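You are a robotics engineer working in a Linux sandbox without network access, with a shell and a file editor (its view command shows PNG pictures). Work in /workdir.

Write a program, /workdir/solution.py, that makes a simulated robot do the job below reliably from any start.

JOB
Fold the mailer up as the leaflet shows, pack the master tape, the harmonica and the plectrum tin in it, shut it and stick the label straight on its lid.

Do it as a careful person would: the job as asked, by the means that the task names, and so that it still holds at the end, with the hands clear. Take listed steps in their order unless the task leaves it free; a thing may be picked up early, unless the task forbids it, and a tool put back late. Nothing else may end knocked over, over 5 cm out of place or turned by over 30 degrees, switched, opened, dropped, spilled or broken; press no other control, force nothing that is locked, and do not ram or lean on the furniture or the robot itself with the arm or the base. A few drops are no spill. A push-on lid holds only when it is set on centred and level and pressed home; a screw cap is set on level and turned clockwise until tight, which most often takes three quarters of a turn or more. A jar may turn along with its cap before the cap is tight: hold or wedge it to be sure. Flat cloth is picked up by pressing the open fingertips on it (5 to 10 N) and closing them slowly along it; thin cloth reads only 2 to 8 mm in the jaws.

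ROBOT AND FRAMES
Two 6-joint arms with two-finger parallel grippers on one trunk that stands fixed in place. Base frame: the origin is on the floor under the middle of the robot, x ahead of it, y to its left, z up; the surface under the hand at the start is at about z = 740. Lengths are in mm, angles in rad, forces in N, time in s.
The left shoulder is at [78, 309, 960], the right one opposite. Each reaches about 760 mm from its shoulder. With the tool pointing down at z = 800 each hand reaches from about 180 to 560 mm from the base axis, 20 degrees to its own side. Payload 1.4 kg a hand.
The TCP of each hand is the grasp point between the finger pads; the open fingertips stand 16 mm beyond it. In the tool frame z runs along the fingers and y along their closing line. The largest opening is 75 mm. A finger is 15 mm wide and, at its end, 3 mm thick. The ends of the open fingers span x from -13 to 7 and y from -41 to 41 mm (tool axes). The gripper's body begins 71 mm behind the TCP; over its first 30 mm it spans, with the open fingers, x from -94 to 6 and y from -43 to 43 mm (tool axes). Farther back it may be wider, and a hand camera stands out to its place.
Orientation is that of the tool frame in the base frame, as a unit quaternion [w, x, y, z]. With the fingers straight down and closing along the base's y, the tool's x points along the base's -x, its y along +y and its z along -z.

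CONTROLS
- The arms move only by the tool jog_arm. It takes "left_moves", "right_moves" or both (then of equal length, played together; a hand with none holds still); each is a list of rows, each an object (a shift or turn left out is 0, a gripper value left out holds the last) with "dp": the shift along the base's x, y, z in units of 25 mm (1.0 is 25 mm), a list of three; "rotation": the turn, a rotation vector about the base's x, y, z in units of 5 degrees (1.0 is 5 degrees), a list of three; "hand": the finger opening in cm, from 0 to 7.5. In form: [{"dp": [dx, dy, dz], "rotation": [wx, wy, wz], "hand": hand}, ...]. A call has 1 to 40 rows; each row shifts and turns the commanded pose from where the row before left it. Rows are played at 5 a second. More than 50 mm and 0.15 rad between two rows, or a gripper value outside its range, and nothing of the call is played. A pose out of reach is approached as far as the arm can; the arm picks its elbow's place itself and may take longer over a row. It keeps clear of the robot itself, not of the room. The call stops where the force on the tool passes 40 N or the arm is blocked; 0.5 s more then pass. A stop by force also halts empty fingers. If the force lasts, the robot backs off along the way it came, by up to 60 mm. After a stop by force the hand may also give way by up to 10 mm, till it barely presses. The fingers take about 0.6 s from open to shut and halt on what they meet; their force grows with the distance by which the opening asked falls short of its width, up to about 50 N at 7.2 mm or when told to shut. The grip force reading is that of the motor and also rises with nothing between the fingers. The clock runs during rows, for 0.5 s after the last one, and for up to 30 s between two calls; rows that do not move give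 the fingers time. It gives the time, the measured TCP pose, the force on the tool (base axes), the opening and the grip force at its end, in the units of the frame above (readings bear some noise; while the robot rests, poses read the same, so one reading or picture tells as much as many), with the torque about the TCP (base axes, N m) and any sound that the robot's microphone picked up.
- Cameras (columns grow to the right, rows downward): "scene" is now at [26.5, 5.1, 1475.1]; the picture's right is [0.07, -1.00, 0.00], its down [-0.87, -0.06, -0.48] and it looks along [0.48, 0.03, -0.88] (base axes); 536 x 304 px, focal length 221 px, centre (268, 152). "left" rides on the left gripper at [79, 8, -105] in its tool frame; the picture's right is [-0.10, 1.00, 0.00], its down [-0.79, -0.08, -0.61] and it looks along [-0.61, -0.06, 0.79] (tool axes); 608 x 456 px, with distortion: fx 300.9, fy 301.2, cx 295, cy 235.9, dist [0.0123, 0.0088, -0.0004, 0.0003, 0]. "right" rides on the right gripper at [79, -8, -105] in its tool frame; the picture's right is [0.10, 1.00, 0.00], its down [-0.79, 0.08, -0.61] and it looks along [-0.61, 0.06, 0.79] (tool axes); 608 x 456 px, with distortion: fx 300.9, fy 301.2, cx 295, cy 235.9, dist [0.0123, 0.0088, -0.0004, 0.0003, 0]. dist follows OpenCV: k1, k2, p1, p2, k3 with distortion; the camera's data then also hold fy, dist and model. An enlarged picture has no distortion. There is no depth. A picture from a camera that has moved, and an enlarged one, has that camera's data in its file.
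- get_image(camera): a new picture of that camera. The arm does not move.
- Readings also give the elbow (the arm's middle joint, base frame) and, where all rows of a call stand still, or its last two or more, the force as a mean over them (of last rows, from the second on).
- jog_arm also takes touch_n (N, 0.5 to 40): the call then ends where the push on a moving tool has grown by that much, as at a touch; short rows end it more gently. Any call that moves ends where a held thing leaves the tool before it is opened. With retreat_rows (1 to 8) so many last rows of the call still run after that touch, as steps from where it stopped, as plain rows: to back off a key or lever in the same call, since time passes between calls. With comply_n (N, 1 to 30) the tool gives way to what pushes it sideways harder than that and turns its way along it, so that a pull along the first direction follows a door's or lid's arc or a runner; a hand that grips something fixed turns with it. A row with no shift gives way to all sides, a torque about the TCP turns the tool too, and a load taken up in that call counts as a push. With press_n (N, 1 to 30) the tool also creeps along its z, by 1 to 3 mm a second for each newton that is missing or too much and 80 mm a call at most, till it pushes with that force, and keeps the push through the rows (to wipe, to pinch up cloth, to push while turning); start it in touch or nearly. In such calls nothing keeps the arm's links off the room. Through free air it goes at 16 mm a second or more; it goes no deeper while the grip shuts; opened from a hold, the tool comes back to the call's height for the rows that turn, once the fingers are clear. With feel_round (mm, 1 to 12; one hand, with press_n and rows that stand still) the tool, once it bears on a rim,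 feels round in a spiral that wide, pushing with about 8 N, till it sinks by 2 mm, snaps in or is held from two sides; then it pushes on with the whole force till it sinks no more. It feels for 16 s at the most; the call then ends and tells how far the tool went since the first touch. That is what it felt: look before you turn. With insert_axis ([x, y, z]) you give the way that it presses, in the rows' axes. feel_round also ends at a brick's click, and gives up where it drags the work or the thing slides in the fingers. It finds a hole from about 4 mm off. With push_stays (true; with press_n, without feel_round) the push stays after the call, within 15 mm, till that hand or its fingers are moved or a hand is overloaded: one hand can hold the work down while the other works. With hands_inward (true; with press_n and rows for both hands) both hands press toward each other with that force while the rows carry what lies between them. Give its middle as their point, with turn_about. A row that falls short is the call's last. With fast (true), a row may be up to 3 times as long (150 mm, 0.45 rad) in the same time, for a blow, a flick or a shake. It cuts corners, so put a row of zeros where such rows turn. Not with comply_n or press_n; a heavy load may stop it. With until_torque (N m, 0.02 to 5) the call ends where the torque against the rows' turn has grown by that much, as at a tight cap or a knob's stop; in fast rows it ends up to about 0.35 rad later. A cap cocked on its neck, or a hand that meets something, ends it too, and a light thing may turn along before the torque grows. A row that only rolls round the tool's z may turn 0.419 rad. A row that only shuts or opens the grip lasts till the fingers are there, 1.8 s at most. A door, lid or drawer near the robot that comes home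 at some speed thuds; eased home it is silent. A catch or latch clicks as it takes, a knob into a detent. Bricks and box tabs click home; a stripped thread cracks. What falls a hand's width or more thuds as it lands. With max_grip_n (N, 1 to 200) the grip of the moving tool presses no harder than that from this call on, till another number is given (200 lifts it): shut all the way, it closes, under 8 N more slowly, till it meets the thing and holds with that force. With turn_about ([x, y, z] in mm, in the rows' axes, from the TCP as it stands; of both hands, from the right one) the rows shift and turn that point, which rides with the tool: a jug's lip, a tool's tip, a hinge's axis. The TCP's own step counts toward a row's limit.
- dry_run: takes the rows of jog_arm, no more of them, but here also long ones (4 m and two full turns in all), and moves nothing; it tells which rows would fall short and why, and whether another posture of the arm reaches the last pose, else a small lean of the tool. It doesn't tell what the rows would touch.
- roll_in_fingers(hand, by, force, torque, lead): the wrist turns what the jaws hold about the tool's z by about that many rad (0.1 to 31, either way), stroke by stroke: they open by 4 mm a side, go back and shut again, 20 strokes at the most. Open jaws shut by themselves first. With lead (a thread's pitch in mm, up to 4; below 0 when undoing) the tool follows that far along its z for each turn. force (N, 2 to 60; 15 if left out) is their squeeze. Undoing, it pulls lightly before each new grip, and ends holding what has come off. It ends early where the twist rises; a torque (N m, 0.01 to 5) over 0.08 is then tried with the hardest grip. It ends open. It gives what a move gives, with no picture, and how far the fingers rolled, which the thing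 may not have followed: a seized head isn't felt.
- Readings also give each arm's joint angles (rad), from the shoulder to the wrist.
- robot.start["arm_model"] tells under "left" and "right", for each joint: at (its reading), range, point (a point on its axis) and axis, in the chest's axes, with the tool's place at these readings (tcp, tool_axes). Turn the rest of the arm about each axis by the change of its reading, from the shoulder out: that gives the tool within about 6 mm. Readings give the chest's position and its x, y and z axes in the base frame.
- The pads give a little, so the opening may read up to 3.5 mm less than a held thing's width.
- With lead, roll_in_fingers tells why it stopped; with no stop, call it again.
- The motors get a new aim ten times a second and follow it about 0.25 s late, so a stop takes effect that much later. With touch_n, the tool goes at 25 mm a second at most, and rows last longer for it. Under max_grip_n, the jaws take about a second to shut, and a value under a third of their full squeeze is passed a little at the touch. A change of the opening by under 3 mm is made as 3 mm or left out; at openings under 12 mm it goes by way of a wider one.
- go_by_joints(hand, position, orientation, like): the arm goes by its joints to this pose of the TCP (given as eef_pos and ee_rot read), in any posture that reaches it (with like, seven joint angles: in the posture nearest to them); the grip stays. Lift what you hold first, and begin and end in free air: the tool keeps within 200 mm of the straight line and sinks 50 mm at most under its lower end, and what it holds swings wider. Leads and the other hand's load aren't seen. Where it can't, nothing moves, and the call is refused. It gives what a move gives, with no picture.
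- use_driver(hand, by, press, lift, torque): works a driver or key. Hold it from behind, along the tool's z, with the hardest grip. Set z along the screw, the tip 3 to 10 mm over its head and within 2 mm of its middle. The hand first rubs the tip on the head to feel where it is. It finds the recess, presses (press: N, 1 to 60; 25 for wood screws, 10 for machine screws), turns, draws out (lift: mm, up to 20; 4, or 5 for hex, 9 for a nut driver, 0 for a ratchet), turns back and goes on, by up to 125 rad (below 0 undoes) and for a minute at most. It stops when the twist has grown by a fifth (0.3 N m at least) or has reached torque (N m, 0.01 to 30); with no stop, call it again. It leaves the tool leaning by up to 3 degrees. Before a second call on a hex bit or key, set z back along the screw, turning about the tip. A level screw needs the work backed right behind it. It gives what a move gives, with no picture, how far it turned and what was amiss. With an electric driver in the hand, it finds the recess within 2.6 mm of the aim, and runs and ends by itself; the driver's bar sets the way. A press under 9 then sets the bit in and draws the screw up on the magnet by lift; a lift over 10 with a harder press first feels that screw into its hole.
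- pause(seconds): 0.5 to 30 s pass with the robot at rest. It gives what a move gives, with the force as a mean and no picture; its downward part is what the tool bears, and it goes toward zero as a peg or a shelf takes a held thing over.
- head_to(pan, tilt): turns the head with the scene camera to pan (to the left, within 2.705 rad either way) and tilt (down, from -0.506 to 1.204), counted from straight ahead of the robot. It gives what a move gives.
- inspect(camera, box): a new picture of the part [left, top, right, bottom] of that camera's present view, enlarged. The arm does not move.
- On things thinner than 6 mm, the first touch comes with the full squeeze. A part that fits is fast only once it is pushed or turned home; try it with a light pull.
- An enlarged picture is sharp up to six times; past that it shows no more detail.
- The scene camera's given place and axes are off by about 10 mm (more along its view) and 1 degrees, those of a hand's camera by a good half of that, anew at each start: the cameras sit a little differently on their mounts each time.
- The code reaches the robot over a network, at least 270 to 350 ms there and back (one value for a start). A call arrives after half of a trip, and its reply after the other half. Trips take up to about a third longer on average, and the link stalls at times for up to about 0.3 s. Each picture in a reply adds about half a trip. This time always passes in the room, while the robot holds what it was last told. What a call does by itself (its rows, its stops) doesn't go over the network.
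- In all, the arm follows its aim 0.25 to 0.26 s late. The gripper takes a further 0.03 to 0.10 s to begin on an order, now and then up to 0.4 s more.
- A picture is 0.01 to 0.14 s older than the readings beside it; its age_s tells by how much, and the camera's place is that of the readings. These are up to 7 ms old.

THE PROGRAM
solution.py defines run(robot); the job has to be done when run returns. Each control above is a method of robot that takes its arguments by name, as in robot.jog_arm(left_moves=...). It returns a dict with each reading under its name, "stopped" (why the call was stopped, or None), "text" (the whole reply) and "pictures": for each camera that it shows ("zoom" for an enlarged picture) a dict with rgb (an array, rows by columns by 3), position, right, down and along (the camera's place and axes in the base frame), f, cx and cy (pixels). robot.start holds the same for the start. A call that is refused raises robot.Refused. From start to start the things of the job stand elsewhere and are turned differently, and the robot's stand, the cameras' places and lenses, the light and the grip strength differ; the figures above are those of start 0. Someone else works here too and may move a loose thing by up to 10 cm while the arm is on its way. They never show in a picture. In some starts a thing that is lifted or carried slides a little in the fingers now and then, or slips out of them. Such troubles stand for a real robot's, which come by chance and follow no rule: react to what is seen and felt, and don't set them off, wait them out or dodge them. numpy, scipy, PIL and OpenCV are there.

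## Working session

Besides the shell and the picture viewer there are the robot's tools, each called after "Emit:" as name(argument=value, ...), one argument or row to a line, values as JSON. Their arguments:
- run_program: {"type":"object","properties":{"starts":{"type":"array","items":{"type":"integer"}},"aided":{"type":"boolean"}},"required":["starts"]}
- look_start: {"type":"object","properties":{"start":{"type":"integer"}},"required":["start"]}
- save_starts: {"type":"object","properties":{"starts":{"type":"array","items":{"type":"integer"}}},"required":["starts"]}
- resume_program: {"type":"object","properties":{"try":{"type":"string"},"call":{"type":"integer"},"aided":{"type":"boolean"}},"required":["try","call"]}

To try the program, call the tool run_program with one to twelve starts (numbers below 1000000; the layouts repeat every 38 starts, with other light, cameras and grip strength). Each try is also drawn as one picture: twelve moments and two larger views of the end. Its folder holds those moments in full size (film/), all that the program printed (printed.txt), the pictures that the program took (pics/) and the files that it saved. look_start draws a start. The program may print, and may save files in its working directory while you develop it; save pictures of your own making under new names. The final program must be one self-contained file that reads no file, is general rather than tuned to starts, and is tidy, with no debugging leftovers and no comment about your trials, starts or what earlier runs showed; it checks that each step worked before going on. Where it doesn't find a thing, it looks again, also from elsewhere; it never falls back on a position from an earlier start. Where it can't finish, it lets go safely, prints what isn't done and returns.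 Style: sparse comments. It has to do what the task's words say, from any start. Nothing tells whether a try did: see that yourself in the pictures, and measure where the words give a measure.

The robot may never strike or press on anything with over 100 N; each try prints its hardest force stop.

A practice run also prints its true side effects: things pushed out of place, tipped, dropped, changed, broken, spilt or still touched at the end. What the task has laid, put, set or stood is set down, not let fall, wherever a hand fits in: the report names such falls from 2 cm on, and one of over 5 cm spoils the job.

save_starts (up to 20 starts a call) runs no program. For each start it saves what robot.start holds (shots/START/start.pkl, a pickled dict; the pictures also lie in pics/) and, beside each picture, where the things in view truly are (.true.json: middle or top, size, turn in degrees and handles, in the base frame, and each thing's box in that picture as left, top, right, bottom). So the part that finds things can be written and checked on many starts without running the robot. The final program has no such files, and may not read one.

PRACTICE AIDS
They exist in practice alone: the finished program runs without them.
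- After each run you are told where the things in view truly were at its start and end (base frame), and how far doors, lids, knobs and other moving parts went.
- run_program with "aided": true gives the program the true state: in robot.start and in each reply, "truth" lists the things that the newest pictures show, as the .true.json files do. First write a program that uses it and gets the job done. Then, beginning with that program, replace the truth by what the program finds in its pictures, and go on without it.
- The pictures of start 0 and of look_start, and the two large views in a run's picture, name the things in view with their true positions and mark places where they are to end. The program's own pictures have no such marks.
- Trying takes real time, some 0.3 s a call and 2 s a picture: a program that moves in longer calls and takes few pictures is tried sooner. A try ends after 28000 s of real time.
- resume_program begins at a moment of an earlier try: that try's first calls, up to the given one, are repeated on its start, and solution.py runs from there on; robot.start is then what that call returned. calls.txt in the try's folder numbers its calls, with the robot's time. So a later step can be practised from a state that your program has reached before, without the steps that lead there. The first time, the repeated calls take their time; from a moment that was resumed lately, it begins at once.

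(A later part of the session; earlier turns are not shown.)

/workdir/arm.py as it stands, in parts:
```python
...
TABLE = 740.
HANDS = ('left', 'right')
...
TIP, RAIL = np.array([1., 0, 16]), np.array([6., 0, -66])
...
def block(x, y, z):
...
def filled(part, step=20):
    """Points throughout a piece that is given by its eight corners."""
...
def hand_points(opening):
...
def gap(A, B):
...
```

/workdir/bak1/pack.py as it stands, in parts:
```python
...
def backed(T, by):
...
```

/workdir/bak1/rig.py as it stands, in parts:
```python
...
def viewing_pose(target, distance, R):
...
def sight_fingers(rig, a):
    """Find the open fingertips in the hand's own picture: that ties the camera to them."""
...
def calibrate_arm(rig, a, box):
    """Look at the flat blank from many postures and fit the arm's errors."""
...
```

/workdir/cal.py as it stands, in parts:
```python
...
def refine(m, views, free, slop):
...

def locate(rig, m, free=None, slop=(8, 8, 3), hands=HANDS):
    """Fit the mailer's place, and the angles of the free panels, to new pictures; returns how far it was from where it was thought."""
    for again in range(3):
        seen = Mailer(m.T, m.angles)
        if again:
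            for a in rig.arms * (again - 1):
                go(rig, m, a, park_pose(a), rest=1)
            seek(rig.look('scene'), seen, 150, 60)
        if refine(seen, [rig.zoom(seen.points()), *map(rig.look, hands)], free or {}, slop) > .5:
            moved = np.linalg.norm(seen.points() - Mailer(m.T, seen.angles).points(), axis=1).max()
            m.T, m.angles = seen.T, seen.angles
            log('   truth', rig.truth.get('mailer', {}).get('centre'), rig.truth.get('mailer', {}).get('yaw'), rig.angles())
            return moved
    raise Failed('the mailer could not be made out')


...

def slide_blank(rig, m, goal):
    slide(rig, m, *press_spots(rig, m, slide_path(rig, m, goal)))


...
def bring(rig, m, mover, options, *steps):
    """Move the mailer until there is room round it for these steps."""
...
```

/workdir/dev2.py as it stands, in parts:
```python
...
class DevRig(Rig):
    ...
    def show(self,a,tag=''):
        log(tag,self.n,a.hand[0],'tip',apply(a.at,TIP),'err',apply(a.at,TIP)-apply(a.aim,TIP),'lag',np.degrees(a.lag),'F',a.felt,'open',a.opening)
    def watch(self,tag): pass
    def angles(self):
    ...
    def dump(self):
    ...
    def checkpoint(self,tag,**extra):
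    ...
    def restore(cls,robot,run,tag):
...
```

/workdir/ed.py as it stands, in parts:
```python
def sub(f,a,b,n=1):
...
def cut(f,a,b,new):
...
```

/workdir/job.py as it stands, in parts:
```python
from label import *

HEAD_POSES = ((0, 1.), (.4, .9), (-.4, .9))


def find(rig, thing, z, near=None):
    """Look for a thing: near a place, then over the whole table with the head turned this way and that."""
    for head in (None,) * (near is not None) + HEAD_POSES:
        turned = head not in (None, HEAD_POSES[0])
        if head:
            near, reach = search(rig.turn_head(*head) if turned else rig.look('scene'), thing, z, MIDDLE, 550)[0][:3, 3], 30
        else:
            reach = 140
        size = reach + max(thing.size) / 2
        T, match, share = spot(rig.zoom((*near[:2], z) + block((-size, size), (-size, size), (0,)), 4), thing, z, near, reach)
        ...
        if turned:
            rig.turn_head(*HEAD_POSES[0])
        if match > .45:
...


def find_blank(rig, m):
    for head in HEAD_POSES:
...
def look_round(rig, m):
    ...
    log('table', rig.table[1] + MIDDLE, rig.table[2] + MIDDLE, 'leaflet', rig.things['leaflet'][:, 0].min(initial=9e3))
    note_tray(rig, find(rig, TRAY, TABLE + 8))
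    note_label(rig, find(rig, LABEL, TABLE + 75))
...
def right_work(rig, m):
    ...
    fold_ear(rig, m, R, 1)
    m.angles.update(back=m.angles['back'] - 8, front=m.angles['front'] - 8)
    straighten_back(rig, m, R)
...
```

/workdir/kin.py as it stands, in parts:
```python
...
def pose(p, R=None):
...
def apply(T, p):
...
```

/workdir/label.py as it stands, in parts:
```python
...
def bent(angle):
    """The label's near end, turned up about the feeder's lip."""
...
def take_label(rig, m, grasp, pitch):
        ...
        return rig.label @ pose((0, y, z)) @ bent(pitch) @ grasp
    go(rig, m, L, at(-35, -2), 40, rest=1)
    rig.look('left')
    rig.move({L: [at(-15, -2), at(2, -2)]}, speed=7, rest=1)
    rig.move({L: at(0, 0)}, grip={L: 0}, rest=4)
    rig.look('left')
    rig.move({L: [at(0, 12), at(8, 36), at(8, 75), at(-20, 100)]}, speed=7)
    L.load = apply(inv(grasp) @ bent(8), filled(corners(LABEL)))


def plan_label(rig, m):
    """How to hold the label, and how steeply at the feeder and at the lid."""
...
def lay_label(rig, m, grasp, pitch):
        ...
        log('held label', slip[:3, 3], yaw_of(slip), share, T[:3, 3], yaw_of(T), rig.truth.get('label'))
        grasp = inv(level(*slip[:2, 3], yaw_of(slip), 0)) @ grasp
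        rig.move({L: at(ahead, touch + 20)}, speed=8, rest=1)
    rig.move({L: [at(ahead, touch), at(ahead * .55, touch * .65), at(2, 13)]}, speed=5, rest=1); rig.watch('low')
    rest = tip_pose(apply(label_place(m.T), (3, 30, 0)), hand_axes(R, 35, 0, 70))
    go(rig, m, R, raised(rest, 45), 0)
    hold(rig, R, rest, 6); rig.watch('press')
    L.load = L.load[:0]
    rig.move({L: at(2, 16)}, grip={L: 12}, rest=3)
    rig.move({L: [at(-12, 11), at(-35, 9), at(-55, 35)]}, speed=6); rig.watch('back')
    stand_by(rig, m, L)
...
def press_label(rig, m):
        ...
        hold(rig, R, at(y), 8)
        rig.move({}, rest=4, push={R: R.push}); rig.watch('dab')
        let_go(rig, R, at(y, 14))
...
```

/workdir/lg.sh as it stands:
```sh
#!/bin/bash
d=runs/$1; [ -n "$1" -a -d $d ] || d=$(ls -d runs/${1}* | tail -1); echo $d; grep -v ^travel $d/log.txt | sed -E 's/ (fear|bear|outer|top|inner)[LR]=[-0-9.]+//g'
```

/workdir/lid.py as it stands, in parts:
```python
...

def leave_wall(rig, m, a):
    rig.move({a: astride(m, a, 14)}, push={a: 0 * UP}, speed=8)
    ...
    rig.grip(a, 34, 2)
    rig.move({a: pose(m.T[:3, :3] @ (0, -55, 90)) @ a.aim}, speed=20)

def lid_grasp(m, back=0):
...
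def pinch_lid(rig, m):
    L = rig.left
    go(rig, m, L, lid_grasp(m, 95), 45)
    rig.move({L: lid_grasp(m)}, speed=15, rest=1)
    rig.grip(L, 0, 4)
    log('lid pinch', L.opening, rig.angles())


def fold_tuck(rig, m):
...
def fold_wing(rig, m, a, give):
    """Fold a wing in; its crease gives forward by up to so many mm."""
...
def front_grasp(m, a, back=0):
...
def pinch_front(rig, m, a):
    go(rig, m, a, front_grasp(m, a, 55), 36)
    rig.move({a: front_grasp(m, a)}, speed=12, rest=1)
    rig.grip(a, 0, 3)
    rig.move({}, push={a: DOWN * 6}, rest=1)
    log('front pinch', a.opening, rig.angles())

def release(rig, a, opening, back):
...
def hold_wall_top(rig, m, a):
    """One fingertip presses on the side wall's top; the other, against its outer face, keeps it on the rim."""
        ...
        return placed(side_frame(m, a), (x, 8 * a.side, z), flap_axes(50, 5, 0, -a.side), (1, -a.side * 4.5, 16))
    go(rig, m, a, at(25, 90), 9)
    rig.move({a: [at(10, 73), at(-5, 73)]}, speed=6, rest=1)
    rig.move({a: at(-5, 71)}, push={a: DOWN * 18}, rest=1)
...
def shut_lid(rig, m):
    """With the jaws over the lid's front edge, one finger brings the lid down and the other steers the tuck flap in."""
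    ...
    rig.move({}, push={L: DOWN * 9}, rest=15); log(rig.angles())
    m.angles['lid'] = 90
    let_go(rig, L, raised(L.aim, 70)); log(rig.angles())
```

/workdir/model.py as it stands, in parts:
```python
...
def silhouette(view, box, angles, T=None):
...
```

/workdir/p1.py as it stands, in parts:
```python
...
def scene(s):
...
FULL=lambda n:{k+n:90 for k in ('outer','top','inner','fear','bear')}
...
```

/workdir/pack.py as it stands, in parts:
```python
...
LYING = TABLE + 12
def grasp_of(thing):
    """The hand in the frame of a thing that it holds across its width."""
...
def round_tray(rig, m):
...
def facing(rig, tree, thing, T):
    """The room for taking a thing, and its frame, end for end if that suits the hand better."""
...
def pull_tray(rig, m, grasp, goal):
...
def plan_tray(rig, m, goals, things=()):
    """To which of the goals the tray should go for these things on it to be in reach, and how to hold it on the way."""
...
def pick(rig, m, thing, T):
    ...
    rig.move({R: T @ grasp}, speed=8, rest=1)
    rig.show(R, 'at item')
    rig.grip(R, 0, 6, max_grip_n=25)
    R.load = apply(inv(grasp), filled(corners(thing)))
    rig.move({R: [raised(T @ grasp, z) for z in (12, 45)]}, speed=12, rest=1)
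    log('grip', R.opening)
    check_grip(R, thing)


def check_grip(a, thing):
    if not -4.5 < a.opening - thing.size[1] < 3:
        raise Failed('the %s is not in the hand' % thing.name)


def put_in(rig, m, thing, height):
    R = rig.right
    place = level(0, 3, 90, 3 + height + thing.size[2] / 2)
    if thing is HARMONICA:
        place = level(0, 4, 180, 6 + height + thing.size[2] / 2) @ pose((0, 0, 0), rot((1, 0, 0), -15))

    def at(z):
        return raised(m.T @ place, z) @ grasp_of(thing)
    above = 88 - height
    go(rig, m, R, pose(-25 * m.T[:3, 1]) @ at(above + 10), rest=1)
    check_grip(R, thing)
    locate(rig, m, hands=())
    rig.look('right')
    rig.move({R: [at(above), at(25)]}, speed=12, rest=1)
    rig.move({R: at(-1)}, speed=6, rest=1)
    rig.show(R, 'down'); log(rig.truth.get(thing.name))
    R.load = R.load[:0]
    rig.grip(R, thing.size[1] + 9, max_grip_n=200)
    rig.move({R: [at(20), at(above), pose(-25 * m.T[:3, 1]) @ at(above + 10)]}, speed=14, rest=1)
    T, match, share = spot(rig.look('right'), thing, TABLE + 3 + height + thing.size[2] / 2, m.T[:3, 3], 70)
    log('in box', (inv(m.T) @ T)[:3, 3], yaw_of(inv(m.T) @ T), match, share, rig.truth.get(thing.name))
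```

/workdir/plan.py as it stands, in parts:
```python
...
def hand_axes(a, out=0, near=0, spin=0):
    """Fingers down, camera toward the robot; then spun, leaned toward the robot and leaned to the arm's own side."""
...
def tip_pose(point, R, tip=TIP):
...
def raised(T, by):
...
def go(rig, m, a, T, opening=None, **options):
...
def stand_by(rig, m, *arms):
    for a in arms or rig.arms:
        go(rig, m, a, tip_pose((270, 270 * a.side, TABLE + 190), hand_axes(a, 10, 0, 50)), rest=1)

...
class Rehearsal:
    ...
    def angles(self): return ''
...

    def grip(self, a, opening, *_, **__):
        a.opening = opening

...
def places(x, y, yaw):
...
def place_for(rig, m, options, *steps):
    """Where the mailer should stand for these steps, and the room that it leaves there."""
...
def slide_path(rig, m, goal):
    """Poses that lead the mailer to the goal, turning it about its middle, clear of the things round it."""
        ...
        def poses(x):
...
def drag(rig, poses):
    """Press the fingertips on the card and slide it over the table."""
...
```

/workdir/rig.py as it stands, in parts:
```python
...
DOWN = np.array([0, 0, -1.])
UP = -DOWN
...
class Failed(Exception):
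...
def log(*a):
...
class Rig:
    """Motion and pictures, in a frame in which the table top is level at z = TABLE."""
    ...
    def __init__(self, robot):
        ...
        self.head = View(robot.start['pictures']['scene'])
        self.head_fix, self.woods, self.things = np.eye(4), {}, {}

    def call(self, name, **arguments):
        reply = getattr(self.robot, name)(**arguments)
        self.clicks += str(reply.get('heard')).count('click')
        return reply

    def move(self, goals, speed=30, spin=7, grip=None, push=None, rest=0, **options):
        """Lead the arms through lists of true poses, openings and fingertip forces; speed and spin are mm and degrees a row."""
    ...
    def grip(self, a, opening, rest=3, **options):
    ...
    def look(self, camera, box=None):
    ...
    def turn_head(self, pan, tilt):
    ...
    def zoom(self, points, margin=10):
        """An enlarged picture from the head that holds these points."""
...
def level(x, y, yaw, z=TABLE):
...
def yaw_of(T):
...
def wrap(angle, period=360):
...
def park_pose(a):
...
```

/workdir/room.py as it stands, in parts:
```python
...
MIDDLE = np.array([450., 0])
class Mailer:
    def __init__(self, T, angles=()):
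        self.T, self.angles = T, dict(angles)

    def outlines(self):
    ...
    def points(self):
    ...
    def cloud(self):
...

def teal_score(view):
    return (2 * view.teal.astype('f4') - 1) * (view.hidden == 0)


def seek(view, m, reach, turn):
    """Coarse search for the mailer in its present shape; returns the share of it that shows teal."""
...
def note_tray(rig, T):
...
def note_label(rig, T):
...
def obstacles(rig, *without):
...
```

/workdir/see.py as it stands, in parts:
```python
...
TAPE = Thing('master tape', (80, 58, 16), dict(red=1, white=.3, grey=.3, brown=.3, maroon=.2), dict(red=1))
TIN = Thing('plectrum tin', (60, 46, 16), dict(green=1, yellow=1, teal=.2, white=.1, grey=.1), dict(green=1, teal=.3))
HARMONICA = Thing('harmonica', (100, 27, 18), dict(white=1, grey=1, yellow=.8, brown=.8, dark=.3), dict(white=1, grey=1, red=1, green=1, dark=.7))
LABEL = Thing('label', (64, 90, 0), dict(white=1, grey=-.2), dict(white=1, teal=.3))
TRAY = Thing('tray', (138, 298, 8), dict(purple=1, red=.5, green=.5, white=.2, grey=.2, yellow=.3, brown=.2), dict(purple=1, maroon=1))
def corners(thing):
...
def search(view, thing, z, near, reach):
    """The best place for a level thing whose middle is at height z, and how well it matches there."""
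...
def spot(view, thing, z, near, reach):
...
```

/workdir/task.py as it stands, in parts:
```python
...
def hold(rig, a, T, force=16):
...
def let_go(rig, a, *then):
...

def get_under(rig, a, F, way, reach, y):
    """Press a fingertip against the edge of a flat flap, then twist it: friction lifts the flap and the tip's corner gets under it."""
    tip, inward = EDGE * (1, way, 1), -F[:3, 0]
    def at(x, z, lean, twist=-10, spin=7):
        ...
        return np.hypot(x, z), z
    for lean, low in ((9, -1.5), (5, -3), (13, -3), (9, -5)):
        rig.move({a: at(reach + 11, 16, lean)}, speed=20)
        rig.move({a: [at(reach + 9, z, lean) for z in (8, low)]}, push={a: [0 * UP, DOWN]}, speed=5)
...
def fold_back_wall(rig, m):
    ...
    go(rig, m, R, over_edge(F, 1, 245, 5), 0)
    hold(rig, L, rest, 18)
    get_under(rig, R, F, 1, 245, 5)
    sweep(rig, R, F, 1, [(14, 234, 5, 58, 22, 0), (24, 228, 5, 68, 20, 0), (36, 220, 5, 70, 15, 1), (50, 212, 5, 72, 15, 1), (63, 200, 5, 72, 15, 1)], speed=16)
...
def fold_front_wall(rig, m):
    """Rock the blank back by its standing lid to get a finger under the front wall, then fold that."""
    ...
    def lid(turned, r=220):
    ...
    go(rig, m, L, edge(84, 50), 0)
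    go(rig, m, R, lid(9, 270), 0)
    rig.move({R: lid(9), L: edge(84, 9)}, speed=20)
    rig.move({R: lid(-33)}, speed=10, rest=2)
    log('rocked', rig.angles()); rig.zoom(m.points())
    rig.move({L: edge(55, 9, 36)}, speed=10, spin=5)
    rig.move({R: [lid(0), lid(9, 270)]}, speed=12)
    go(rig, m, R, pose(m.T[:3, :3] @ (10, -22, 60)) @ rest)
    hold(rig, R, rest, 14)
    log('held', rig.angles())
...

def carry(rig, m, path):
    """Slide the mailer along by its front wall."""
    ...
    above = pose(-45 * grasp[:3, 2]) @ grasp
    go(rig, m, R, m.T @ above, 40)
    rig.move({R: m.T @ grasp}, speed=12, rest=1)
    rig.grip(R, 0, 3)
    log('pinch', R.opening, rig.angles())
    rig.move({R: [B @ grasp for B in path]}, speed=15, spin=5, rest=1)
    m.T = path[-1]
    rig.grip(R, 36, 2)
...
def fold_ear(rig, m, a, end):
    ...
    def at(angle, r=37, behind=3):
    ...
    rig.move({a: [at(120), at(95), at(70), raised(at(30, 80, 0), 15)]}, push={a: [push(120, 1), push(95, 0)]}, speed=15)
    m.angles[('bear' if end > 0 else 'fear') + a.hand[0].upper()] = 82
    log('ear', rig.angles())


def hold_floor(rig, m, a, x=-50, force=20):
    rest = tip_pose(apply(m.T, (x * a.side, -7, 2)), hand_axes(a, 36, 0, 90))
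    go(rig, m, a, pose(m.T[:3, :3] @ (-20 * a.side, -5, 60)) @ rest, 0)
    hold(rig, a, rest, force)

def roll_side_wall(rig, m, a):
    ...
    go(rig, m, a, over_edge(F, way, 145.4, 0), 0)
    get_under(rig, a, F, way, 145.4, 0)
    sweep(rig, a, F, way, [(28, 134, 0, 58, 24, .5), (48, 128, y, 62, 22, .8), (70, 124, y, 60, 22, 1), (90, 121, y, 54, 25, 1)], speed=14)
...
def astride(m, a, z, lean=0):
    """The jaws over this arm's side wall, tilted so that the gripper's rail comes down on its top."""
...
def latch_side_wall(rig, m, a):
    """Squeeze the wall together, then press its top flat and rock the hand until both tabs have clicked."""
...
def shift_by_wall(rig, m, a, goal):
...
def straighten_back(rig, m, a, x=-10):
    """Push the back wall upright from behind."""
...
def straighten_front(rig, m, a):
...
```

```bash
cd /workdir && python3 - <<'E'
from ed import *
sub('rig.py','''        reply = getattr(self.robot, name)(**arguments)
''','''        try:
            reply = getattr(self.robot, name)(**arguments)
        except self.robot.Refused as refusal:
            raise Failed(refusal)
''')
sub('plan.py',"tip_pose((270, 270 * a.side, TABLE + 190), hand_axes(a, 10, 0, 50))","tip_pose((290, 260 * a.side, TABLE + 200), hand_axes(a, 46, 22, 60))")
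cut('cal.py','def locate(','def slide_blank','''def sight_mailer(rig, guesses, free, slop, hands):
    """The guess that fits new pictures best, and the share of its outline that shows in them."""
    views = [rig.zoom(np.vstack([g.points() for g in guesses])), *map(rig.look, hands)]
    return max(((g, refine(g, views, free, slop)) for g in guesses), key=lambda o: o[1])


def locate(rig, m, free=None, slop=(8, 8, 3), hands=HANDS, rivals=()):
    """Fit the mailer's place and the angles of the free panels, which may also stand as in the rivals. Returns how far it was off."""
    for again in range(3):
        start = Mailer(m.T, m.angles)
        if again:
            for a in rig.arms * (again - 1):
                go(rig, m, a, park_pose(a), rest=1)
            seek(rig.look('scene'), start, 150, 60)
        seen, share = sight_mailer(rig, [Mailer(start.T, {**m.angles, **r}) for r in ({}, *rivals)], free or {}, slop, hands)
        if share > .5:
            moved = seen.distance(m.T)
            m.T, m.angles = seen.T, seen.angles
            log('   truth', rig.truth.get('mailer', {}).get('centre'), rig.truth.get('mailer', {}).get('yaw'), rig.angles())
            return moved
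    raise Failed('the mailer could not be made out')


def confirm(rig, m):
    """With the hands poised over it, the mailer has to be where it was."""
    if not isinstance(rig, Rehearsal):
        seen, share = sight_mailer(rig, [Mailer(m.T, m.angles)], {}, (8, 8, 3), HANDS)
        if share < .35 or seen.distance(m.T) > 18:
            raise Failed('the mailer is no longer where it was')


def slide(rig, m, end, poses):
    for a, p in poses.items():
        go(rig, m, a, raised(p[0], 70), 0, rest=1)
    confirm(rig, m)
    drag(rig, poses)
    m.T = end
    stand_by(rig, m, *poses)
    locate(rig, m, slop=(20, 20, 8))


''')
sub('room.py','''

def teal_score''','''
    def distance(self, T):
        return np.linalg.norm(self.points() - Mailer(T, self.angles).points(), axis=1).max()


def teal_score''')
sub('room.py','''        self.T, self.angles = T, dict(angles)
''','''        self.T, self.angles, self.contents = T, dict(angles), []
''')
# task
sub('task.py','''def get_under(rig, a, F, way, reach, y):
''','''def get_under(rig, a, F, way, reach, y, angle):
''')
sub('task.py','''    for lean, low in ((9, -1.5), (5, -3), (13, -3), (9, -5)):
''','''    if angle > 10:
        return rig.move({a: at(reach + 5, 25, 42, 25, 2)}, speed=15)
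    for lean, low in ((13, -3), (9, -1.5), (16, -3), (11, -5), (5, -3), (13, -1.5)):
''')
sub('task.py','''    hold(rig, L, rest, 18)
    get_under(rig, R, F, 1, 245, 5)''','''    confirm(rig, m)
    hold(rig, L, rest, 18)
    get_under(rig, R, F, 1, 245, 5, m.angles.get('back', 0))''')
sub('task.py','''    go(rig, m, R, lid(9, 270), 0)
''','''    go(rig, m, R, lid(9, 270), 0)
    confirm(rig, m)
''')
sub('task.py','''    rig.move({R: [lid(0), lid(9, 270)]}, speed=12)
''','''    rig.move({R: [lid(0), lid(9, 270)]}, speed=12)
    m.angles['back'] -= 14
''')
sub('task.py','''    go(rig, m, R, m.T @ above, 40)
''','''    go(rig, m, R, m.T @ above, 40, rest=1)
    confirm(rig, m)
''')
sub('task.py','''    log('pinch', R.opening, rig.angles())
''','''    log('pinch', R.opening, rig.angles())
    check_pinch(R, 'front wall')
''')
sub('task.py','''def carry(''','''def check_pinch(a, name):
    if not .8 < a.opening < 7:
        raise Failed('the %s hand missed the %s' % (a.hand, name))


def carry(''')
sub('task.py','''(-20 * a.side, -5, 60)) @ rest, 0)
''','''(-20 * a.side, -5, 60)) @ rest, 0, rest=1)
    confirm(rig, m)
''')
sub('task.py',"get_under(rig, a, F, way, 145.4, 0)","get_under(rig, a, F, way, 145.4, 0, 0)")
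sub('lid.py','''    go(rig, m, L, lid_grasp(m, 95), 45)
''','''    go(rig, m, L, lid_grasp(m, 95), 45, rest=1)
    confirm(rig, m)
''')
sub('lid.py','''    log('lid pinch', L.opening, rig.angles())
''','''    log('lid pinch', L.opening, rig.angles())
    check_pinch(L, 'lid')
''')
sub('lid.py','''    go(rig, m, a, front_grasp(m, a, 55), 36)
''','''    go(rig, m, a, front_grasp(m, a, 55), 36, rest=1)
    confirm(rig, m)
''')
sub('lid.py','''    rig.move({}, push={a: DOWN * 6}, rest=1)
''','''    check_pinch(a, 'front wall')
    rig.move({}, push={a: DOWN * 6}, rest=1)
''')
sub('lid.py','''    go(rig, m, a, at(25, 90), 9)
''','''    go(rig, m, a, at(25, 90), 9, rest=1)
    confirm(rig, m)
''')
sub('lid.py','''def leave_wall(''','''def over_wall(m, a):
    return pose(m.T[:3, :3] @ (0, -55, 90)) @ astride(m, a, 14)


def take_wall(rig, m, a):
    go(rig, m, a, over_wall(m, a), 34, rest=1)
    confirm(rig, m)
    rig.move({a: astride(m, a, 14)}, speed=12, rest=1)
    rig.grip(a, 0, 4)
    a.contact = RAIL


def leave_wall(''')
sub('lid.py','''    rig.move({a: pose(m.T[:3, :3] @ (0, -55, 90)) @ a.aim}, speed=20)''','''    rig.move({a: over_wall(m, a)}, speed=20)''')
sub('lid.py',"    m.angles['lid'] = 90\n","    m.angles.update(lid=90, tuck=88, wingL=90, wingR=90)\n")
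sub('plan.py','''    def grip(self, a, opening, *_, **__):
        a.opening = opening''','''    def grip(self, a, opening, *_, **__):
        a.opening = max(opening, 2)''')
E
grep -n "pinch" runs/07*/log.txt runs/06[5-9]*/log.txt | awk '{print $1,$2,$3,$4}' | sed 's/runs\///; s/\/log.txt//' | tr '\n' ';' | cut -c1-1500; grep -h "^grip\|^rim" runs/0[67]*/log.txt | tr '\n' ' '
```

```text
074_start1:113:pinch 2.4 back=65.6 front=87.0;074_start11:105:pinch 2.5 back=66.9 front=87.1;074_start11:207:lid pinch 2.2 back=89.5;074_start11:215:front pinch 2.5 front=87.4;074_start12:112:pinch 2.4 back=66.4 front=87.3;074_start20:115:pinch 2.6 back=66.2 front=86.6;074_start5:131:pinch 2.5 back=65.5 front=86.7;074_start5:241:lid pinch 2.2 back=89.5;074_start5:249:front pinch 2.5 front=87.3;074_start8:137:pinch 2.4 back=66.0 front=87.4;067_start2:110:pinch 2.4 back=65.8 front=86.5;067_start2:208:lid pinch 2.4 back=89.5;067_start2:216:front pinch 2.4 front=87.8;067_start5:133:pinch 2.5 back=65.2 front=86.7;068_start5:5:pinch 2.5 back=65.2 front=87.1;
grip 57.4 grip 26.6 grip 45.5 grip 57.6 grip 26.6 grip 45.4 grip 57.0 grip 26.5 grip 45.0 
```

```bash
cd /workdir && python3 - <<'E'
from ed import *
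cut('pack.py',"    rig.show(R, 'at item')",None,'''    rig.grip(R, 0, 6, max_grip_n=25)
    check_grip(R, thing)
    R.load, R.source = apply(inv(grasp), filled(corners(thing))), R.aim
    rig.move({R: [raised(T @ grasp, z) for z in (12, 45)]}, speed=12, rest=1)
    log('grip', R.opening)
    check_grip(R, thing)


def check_grip(a, thing):
    if a.opening < 10:
        raise Failed('the %s is not in the hand' % thing.name)


def put_in(rig, m, thing):
    """Lower the thing into the middle of the mailer until it rests on what is there."""
    R, height = rig.right, sum(t.size[2] for t in m.contents)
    place = level(0, 3, 90, 3 + height + thing.size[2] / 2)
    if thing is HARMONICA:
        place = level(0, 4, 180, 6 + height + thing.size[2] / 2) @ pose((0, 0, 0), rot((1, 0, 0), -15))

    def at(z, y=0):
        return m.T @ pose((0, y, z)) @ place @ grasp_of(thing)
    above = 88 - height
    go(rig, m, R, at(above + 10, -25), rest=1)
    check_grip(R, thing)
    confirm(rig, m)
    rig.move({R: [at(above), at(25)]}, speed=12, rest=1)
    for z in range(0, -height - 15, -4):
        rig.move({R: at(z)}, speed=6, rest=1)
        log('down', z, R.at[2, 3] - R.aim[2, 3], R.opening, [rig.truth.get(thing.name, {}).get(k) for k in ('centre', 'yaw', 'tilt', 'foot_top_z')])
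        if R.at[2, 3] - R.aim[2, 3] > 4:
            break
    check_grip(R, thing)
    R.load = R.load[:0]
    rig.move({R: at(z + 3)}, grip={R: R.opening + 10}, rest=3, max_grip_n=200)
    rig.move({R: [at(20), at(above), at(above + 10, -25)]}, speed=14)


def shows_inside(rig, m, thing):
    """How well the thing matches what the head sees in the mailer."""
    view = rig.zoom(apply(m.T, block((-85, 85), (-58, 58), (0, 72))))
    height = sum(t.size[2] for t in m.contents) + thing.size[2] / 2
    T, match = search(view, thing, TABLE + height, m.T[:3, 3], 45)
    log('inside', thing.name, (inv(m.T) @ T)[:3, 3], yaw_of(inv(m.T) @ T), match)
    return match
''')
sub('label.py','''    L.load = apply(inv(grasp) @ bent(8), filled(corners(LABEL)))
''','''    L.load, L.source = apply(inv(grasp) @ bent(8), filled(corners(LABEL))), at(0, 2)
''')
sub('label.py','''    go(rig, m, L, at(-35, -2), 40, rest=1)
    rig.look('left')
''','''    go(rig, m, L, at(-35, -2), 40, rest=1)
    rig.watch('feeder')
''')
sub('label.py','''    rig.look('left')
    rig.move({L: [at(0, 12)''','''    rig.move({L: [at(0, 12)''')
sub('label.py','''        grasp = inv(level(*slip''','''        if share < .5:
            raise Failed('the label is not in the hand')
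        grasp = inv(level(*slip''')
sub('label.py','''    rig.move({L: [at(ahead, touch), at(ahead * .55, touch * .65), at(2, 13)]}, speed=5, rest=1); rig.watch('low')
''','''    L.load = L.load[:0]
    rig.move({L: [at(ahead, touch), at(ahead * .55, touch * .65), at(2, 13)]}, speed=5, rest=1)
''')
sub('label.py','''    hold(rig, R, rest, 6); rig.watch('press')
    L.load = L.load[:0]
''','''    hold(rig, R, rest, 6)
''')
sub('label.py',"; rig.watch('back')","")
sub('label.py',"; rig.watch('dab')","")
open('label.py','a').write('''

def label_on_lid(rig, m):
    T, match, share = spot(rig.zoom(m.points()), LABEL, TABLE + 72, m.T[:3, 3], 60)
    log('label', (inv(m.T) @ T)[:3, 3], yaw_of(inv(m.T) @ T), match, share)
    return inv(m.T) @ T if match > .45 else None
''')
cut('job.py','def find(','def find_blank','''def find(rig, m, thing, z, near=None):
    """Look for a thing outside the mailer: near a place, over the whole table with the head turned this way and that, then from the hands."""
    def masked(view):
        view.hidden |= silhouette(view, m.T, m.angles)
        return view
    for eye in (None,) * (near is not None) + HEAD_POSES + tuple(rig.arms):
        if eye in rig.arms:
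            go(rig, m, eye, viewing_pose((430, 260 * eye.side, TABLE), 330, hand_axes(eye, -10, -20)), 0, rest=1)
            view = masked(rig.look(eye.hand))
            near, reach = search(view, thing, z, (430, 260 * eye.side), 300)[0][:3, 3], 30
        else:
            near, reach = (search(masked(rig.turn_head(*eye)), thing, z, MIDDLE, 550)[0][:3, 3], 30) if eye else (near, 140)
            size = reach + max(thing.size) / 2
            view = masked(rig.zoom((*near[:2], z) + block((-size, size), (-size, size), (0,)), 4))
        if eye in HEAD_POSES[1:]:
            rig.turn_head(*HEAD_POSES[0])
        T, match, share = spot(view, thing, z, near, reach)
        log('find', thing.name, T[:3, 3], yaw_of(T), match, share, [rig.truth.get(thing.name, {}).get(k) for k in ('centre', 'yaw')])
        if match > .45:
            return T
    raise Failed('the %s was not found' % thing.name)


''')
cut('job.py','    note_tray(rig, find(rig, TRAY, TABLE + 8))',None,'''    note_tray(rig, find(rig, m, TRAY, TABLE + 8))
    note_label(rig, find(rig, m, LABEL, TABLE + 75))
    rig.tray_home = rig.tray
    for a in rig.arms:
        sight_fingers(rig, a)
        for _ in range(3):
            if calibrate_arm(rig, m, a) & (locate(rig, m, hands=()) < 6):
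                break
        else:
            raise Failed('the %s hand could not see the blank well enough' % a.hand)


def check_folds(rig, m, *names):
    """Stand back and see whether these panels stay folded."""
    stand_by(rig, m)
    free = {'back': 8 * ('front' in names), 'lid': 8, **dict.fromkeys(names, 15)}
    locate(rig, m, {n: s for n, s in free.items() if s}, rivals=[{n: 0} for n in names])
    if min(m.angles[n] for n in names) < 45:
        raise Failed('a panel did not stay folded')


def back_wall(rig, m):
    if m.angles.get('back', 0) < 10:
        bring(rig, m, slide_blank, places(408, 71, 179), fold_back_wall)
    fold_back_wall(rig, m)
    check_folds(rig, m, 'back')


def front_wall(rig, m):
    bring(rig, m, slide_by_floor, places(408, 31, 179), fold_front_wall)
    fold_front_wall(rig, m)
    check_folds(rig, m, 'front')


def right_work(rig, m):
    L, R = rig.arms
    hold_floor(rig, m, L)
    fold_ears(rig, m, R)
    m.angles.update(back=min(m.angles['back'] - 8, 62), front=m.angles['front'] - 8)
    straighten_back(rig, m, R)
    straighten_front(rig, m, R)
    roll_side_wall(rig, m, R)
    latch_side_wall(rig, m, R)
    let_go(rig, L, pose(m.T[:3, :3] @ (-20, -5, 60)) @ L.aim)
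    stand_by(rig, m, L)


def right_wall(rig, m):
    def turn_round(rig, m, goal):
        go(rig, m, rig.left, park_pose(rig.left))
        carry(rig, m, slide_path(rig, m, goal))
        stand_by(rig, m)
        locate(rig, m, dict(back=8, lid=5, front=5), (12, 12, 6))
    bring(rig, m, turn_round, places(430, -3, -91), right_work)
    right_work(rig, m)


def left_work(rig, m):
    L, R = rig.arms
    fold_ears(rig, m, L)
    roll_side_wall(rig, m, L)
    latch_side_wall(rig, m, L)
    leave_wall(rig, m, L)


def left_wall(rig, m):
    L, R = rig.arms
    if R.contact is not RAIL:
        take_wall(rig, m, R)
    shift_by_wall(rig, m, R, place_for(rig, m, places(433, -93, -92), left_work, fold_right_flaps, fold_left_wing, shut_mailer)[0])
    locate(rig, m, hands=())
    left_work(rig, m)
    stand_by(rig, m, L)
    leave_wall(rig, m, R)
    stand_by(rig, m, R)
    m.angles.update(front=88, back=88)
    locate(rig, m, dict(lid=8))


def pack(thing, rig, m):
    R = rig.right
    go(rig, m, R, park_pose(R), 75, rest=1)
    before = rig.empty.setdefault(thing.name, shows_inside(rig, m, thing))
    if shows_inside(rig, m, thing) < before + .2:
        note_tray(rig, find(rig, m, TRAY, TABLE + 8, rig.tray[:3, 3]))
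        pick(rig, m, thing, find(rig, m, thing, LYING, rig.tray[:3, 3]))
        put_in(rig, m, thing)
        go(rig, m, R, park_pose(R), 75, rest=1)
        locate(rig, m, hands=('left',))
        shows_inside(rig, m, thing)
    m.contents.append(thing)


def return_tray(rig, m):
    for _ in range(3):
        go(rig, m, rig.right, park_pose(rig.right), rest=1)
        note_tray(rig, find(rig, m, TRAY, TABLE + 8, rig.tray[:3, 3]))
        home = rig.tray_home @ level(0, 0, 180 * (rig.tray_home[:3, 0] @ rig.tray[:3, 0] < 0), 0)
        if np.all(np.array(gap(home, rig.tray)) < (25, 12)):
            return stand_by(rig, m)
        pull_tray(rig, m, *plan_tray(rig, m, [home])[0])
    raise Failed('the tray is not back in its place')


def fold_right_flaps(rig, m):
    L, R = rig.arms
    pinch_lid(rig, m)
    if m.angles.get('tuck', 0) < 45:
        fold_tuck(rig, m)
    if m.angles.get('wingR', 0) < 45:
        fold_wing(rig, m, R, 0)
    release(rig, L, 45, 95)


def fold_left_wing(rig, m):
    L, R = rig.arms
    pinch_front(rig, m, R)
    fold_wing(rig, m, L, 13)
    release(rig, R, 36, 55)


def right_flaps(rig, m):
    locate(rig, m, dict(lid=8))
    fold_right_flaps(rig, m)
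    check_folds(rig, m, 'tuck', 'wingR')


def left_flap(rig, m):
    fold_left_wing(rig, m)
    check_folds(rig, m, 'wingL')


def shut_mailer(rig, m):
    R = rig.right
    hold_wall_top(rig, m, R)
    shut_lid(rig, m)
    let_go(rig, R, raised(R.aim, 50))


def shut(rig, m):
    shut_mailer(rig, m)
    stand_by(rig, m)
    locate(rig, m, dict(lid=8, tuck=8), rivals=[dict(lid=72, tuck=103), dict(tuck=62), dict(lid=50, tuck=62), dict(lid=15, tuck=62)])
    if min(m.angles['lid'], m.angles['tuck']) < 80:
        raise Failed('the lid did not stay shut')


def stick_label(rig, m):
    L, R = rig.arms
    if label_on_lid(rig, m) is None:
        go(rig, m, L, park_pose(L), rest=1)
        note_label(rig, find(rig, m, LABEL, TABLE + 75, rig.label[:3, 3]))
        grasp, up, down = plan_label(rig, m)
        take_label(rig, m, grasp, up)
        locate(rig, m, hands=('right',))
        lay_label(rig, m, grasp, down)
    press_label(rig, m)
    stand_by(rig, m)
    locate(rig, m)
    T = label_on_lid(rig, m)
    if T is None or abs(wrap(yaw_of(T), 180)) > 5:
        raise Failed('the label is not straight on the lid')


STEPS = {'look round': look_round, 'fold the back wall up': back_wall, 'fold the front wall up': front_wall,
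         'make the right wall': right_wall, 'make the left wall': left_wall,
         **{'pack the ' + thing.name: partial(pack, thing) for thing in (TAPE, HARMONICA, TIN)}, 'put the tray back': return_tray,
         'fold the tuck flap and the right wing': right_flaps, 'fold the left wing': left_flap, 'shut the lid': shut,
         'stick the label on': stick_label}


def get_clear(rig, m):
    """Put back what a hand carries, let go of the mailer and draw the hands away."""
    for a in sorted(rig.arms, key=lambda a: -a.at[2, 3]):
        holding = len(a.load) > 0 or a.opening > a.grip + 1
        with suppress(Failed):
            if len(a.load) and (a is rig.left or a.opening > 10):
                go(rig, m, a, raised(a.source, 45))
                rig.move({a: a.source}, speed=8, rest=1)
        a.load, a.contact = a.load[:0], TIP
        with suppress(Failed):
            rig.move({a: a.at}, push={a: 0 * UP}, grip={a: min(a.opening + 25 * holding, 75)}, rest=3, max_grip_n=200)
            if cKDTree(np.vstack([m.cloud(), obstacles(rig)])).query(apply(a.at, hand_points(round(a.opening))))[0].min() < 30:
                rig.move({a: raised(backed(a.aim, 55), 25)}, speed=12)
        with suppress(Failed):
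            stand_by(rig, m, a)


def attempt(rig, m, step):
    for again in range(5):
        try:
            if again and step is not look_round:
                locate(rig, m, slop=(15, 15, 6))
            step(rig, m)
            return True
        except Failed as trouble:
            print('Trouble:', trouble)
            log('FAILED', trouble, [f'{x.name}:{x.lineno}' for x in __import__('traceback').extract_tb(trouble.__traceback__)[1:]], rig.angles())
            get_clear(rig, m)
    return False


def run(robot):
    rig, m, left = Rig(robot), Mailer(level(*MIDDLE, 0)), list(STEPS)
    while left and attempt(rig, m, STEPS[left[0]]):
        left.pop(0)
    print('Not done: ' + ', '.join(left) if left else 'The mailer is folded, packed, shut and labelled.')
''')
sub('job.py',"from label import *\n","from label import *\nfrom contextlib import suppress\nfrom functools import partial\n")
sub('rig.py',"self.head_fix, self.woods, self.things = np.eye(4), {}, {}","self.head_fix, self.woods, self.things, self.empty = np.eye(4), {}, {}, {}")
sub('task.py','''def hold_floor(''','''def fold_ears(rig, m, a):
    for end, name in ((-1, 'fear'), (1, 'bear')):
        if name + a.hand[0].upper() not in m.angles:
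            fold_ear(rig, m, a, end)
            m.angles[name + a.hand[0].upper()] = 82


def hold_floor(''')
sub('task.py','''    m.angles[('bear' if end > 0 else 'fear') + a.hand[0].upper()] = 82
    log('ear', rig.angles())
''','')
sub('job.py',"back=min(m.angles['back'] - 8, 62), front","back=m.angles['back'] - 8, front")
E
sed -i 's/^def pack(thing/def pack_thing(thing/; s/partial(pack, thing)/partial(pack_thing, thing)/' job.py
cat > devrun.py <<'E'
import sys, traceback
from dev2 import *
import room, plan, cal, task, lid, pack, label, job
from job import *
for mod in (room, plan, cal, task, lid, pack, label, job): mod.log=log
TAGS='look back front right left tape harmonica tin tray flaps wing shut label'.split()
def main(robot, resume=None, until=None, steps=None, tries=None):
    if resume:
        g,e=DevRig.restore(robot,*resume); m=e['m']; first=TAGS.index(resume[1])+1
    else:
        g=DevRig(robot); m=Mailer(level(*MIDDLE,0)); first=0
    todo=[(f.__name__,f) for f in steps] if steps else list(zip(TAGS,job.STEPS.values()))[first:TAGS.index(until)+1 if until else None]
    try:
        for tag,f in todo:
            log('==',tag)
            if not attempt(g,m,f): log('GAVE UP'); break
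            g.checkpoint(tag,m=m)
    except Exception: log('CRASH',traceback.format_exc())
    finally: g.dump()
E
cat > solution.py <<'E'
import sys; sys.path.insert(0,'/workdir')
from devrun import main
def run(robot): main(robot)
E
python3 - <<'E'
from ed import *
sub('dev2.py',"    def watch(self,tag): pass","    def watch(self,tag): self.look('left')")
E
cat > p3.py <<'E'
from p1 import *
import pack
plan.log=lambda *a:0
for s in map(int,sys.argv[1:]):
    g,m,t=scene(s); t0=time.time(); o=[]
    def note(T,r): o.append(f'{T[:2,3].round().astype(int)} {yaw_of(T):.0f} r{r:.0f}'); m.T=T
    m.angles=dict(back=82); note(*place_for(g,m,places(408,31,179),fold_front_wall))
    m.angles=dict(back=67,front=82); note(*place_for(g,m,places(430,-3,-91),right_work))
    m.angles=dict(back=87,front=87,**FULL('R')); note(*place_for(g,m,places(433,-93,-92),left_work,fold_right_flaps,fold_left_wing,shut_mailer))
    m.angles.update(FULL('L'))
    for th in (TAPE,HARMONICA,TIN):
        if th.name not in t: o.append('-'); continue
        T=level(*t[th.name]['centre'][:2],t[th.name]['yaw'],752); r,T=facing(g,cKDTree(round_tray(g,m)),th,T); o[-1]+=f' {r:.0f}'
    pickle.dump(m,open(f'/tmp/m{s}.pkl','wb'))
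    m.angles.update(lid=90,tuck=90,wingL=90,wingR=90); label.log=lambda *a:o.append(f'label {a[3]} r{a[4]:.0f}'); plan_label(g,m)
    print(s,' | '.join(o),'%.0fs'%(time.time()-t0),flush=True)
E
(timeout 560 python3 p3.py $(seq 0 2 36) > o1.txt 2>&1 &) ; timeout 560 python3 p3.py $(seq 1 2 37) > o2.txt 2>&1; sleep 15; sort -n o1.txt o2.txt | cut -c1-200
```

```text
0 [408  31] 179 r25 | [415  57] -81 r25 | [388 -73] -92 r25 11 25 25 | label (25, 25) r11 14s
1 [408  31] 179 r25 | [430  37] -91 r25 | [403 -53] -92 r25 25 25 -17 | label (25, 25) r11 10s
2 [408  31] 179 r25 | [430  77] -91 r25 | [403 -53] -92 r25 25 25 25 | label (25, 25) r7 9s
3 [408  31] 179 r25 | [445 137] -91 r19 | [418 -13] -92 r25 1 25 1 | label (35, 25) r11 11s
4 [408  31] 179 r25 | [430 117] -91 r25 | [403 -53] -92 r25 25 25 10 | label (15, 25) r11 13s
5 [408  31] 179 r25 | [430  77] -91 r25 | [403 -53] -92 r25 25 25 25 | label (25, 25) r11 10s
6 [408  31] 179 r25 | [430  37] -91 r25 | [403 -53] -92 r25 25 25 1 | label (45, 25) r11 8s
7 [408  31] 179 r25 | [430 137] -91 r25 | [403 -53] -92 r25 5 11 25 | label (25, 25) r11 14s
8 [408  -9] 179 r25 | [415  17] -91 r25 | [388 -93] -102 r25 -7 25 25 | label (25, 35) r13 16s
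9 [408  31] 179 r25 | [430  -3] -91 r25 | [403 -53] -92 r25 25 25 22 | label (35, 25) r10 8s
10 [408 -49] 174 r25 | [430 -63] -91 r25 | [ 388 -113] -92 r9 25 25 25 | label (25, 25) r11 23s
11 [408  -9] 179 r25 | [445  17] -91 r9 | [403 -93] -102 r15 25 15 25 | label (25, 25) r11 15s
12 [423  31] 179 r25 | [430  37] -91 r25 | [418 -33] -92 r24 -176 -54 1 | label (25, 25) r11 10s
13 [408 -29] 179 r25 | [430 -23] -91 r25 | [ 388 -113] -102 r14 25 25 22 | label (25, 35) r13 20s
14 [408  31] 179 r25 | [385 157] -81 r23 | [418 -13] -92 r25 1 25 13 | label (25, 20) r7 15s
15 [408 -29] 179 r25 | [430 -23] -91 r25 | [388 -93] -92 r16 25 25 25 | label (25, 25) r11 23s
16 [408 -29] 179 r25 | [415  -3] -91 r25 | [388 -93] -92 r20 25 25 25 | label (35, 25) r11 18s
17 [408  31] 179 r25 | [400  97] -86 r25 | [403 -53] -92 r25 25 18 25 | label (25, 25) r11 12s
18 [408  11] 179 r25 | [430  -3] -91 r1 | [388 -93] -102 r25 14 12 25 | label (25, 35) r13 17s
19 [408  31] 179 r25 | [445 117] -91 r25 | [403 -53] -92 r25 25 25 25 | label (45, 25) r11 9s
20 [408  31] 179 r25 | [430  -3] -91 r25 | [403 -53] -92 r25 4 25 25 | label (25, 25) r11 10s
21 [408  11] 179 r24 | [430  17] -91 r25 | [388 -93] -102 r25 16 25 8 | label (25, 25) r10 16s
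22 [408  31] 179 r25 | [430  -3] -91 r25 | [403 -53] -92 r25 -100 -52 25 | label (25, 25) r11 10s
23 [408 -29] 174 r25 | [400  -3] -86 r25 | [ 388 -113] -102 r13 2 25 25 | label (25, 35) r13 22s
24 [408  31] 179 r25 | [430  17] -91 r25 | [388 -73] -92 r25 25 24 1 | label (25, 25) r11 13s
25 [393 -49] -171 r25 | [415  -3] -91 r25 | [418 -73] -92 r1 25 25 -12 | label (25, 25) r11 24s
26 [408  31] 179 r25 | [430  57] -91 r25 | [403 -53] -92 r25 25 25 | - | label (25, 25) r11 10s
27 [408  11] 179 r25 | [415  17] -86 r23 | [388 -93] -102 r25 25 25 3 | label (25, 25) r10 14s
28 [408  31] 179 r25 | [475 137] -91 r17 | [418   7] -92 r25 -11 25 23 | label (25, 25) r11 15s
29 [408 -49] 179 r25 | [430 -23] -96 r25 | [ 388 -113] -102 r14 -33 25 25 | label (25, 35) r13 20s
30 [408  11] 179 r25 | [385  57] -86 r8 | [388 -93] -102 r25 3 25 25 | label (25, 25) r10 14s
31 [408  31] 179 r25 | [415 137] -81 r22 | [418 -33] -92 r24 25 25 25 | label (25, 25) r11 13s
32 [408 -69] 174 r25 | [430 -63] -91 r25 | [ 388 -113] -92 r5 6 25 25 | label (25, 25) r11 23s
33 [408 -69] 174 r25 | [430 -63] -91 r24 | [418 -73] -92 r1 -99 25 25 | label (25, 25) r11 22s
34 [408  31] 179 r25 | [430 117] -91 r25 | [403 -53] -92 r25 2 25 25 | label (25, 25) r11 14s
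35 [408 -69] 179 r25 | [430 -63] -91 r25 | [ 388 -113] -92 r5 4 25 25 | label (35, 25) r11 22s
36 [408  31] 179 r25 | [430  37] -91 r25 | [403 -53] -92 r25 25 25 23 | label (25, 25) r10 8s
37 [408 -29] 179 r25 | [430 -23] -91 r25 | [388 -93] -92 r20 25 25 25 | label (25, 25) r11 20s
```

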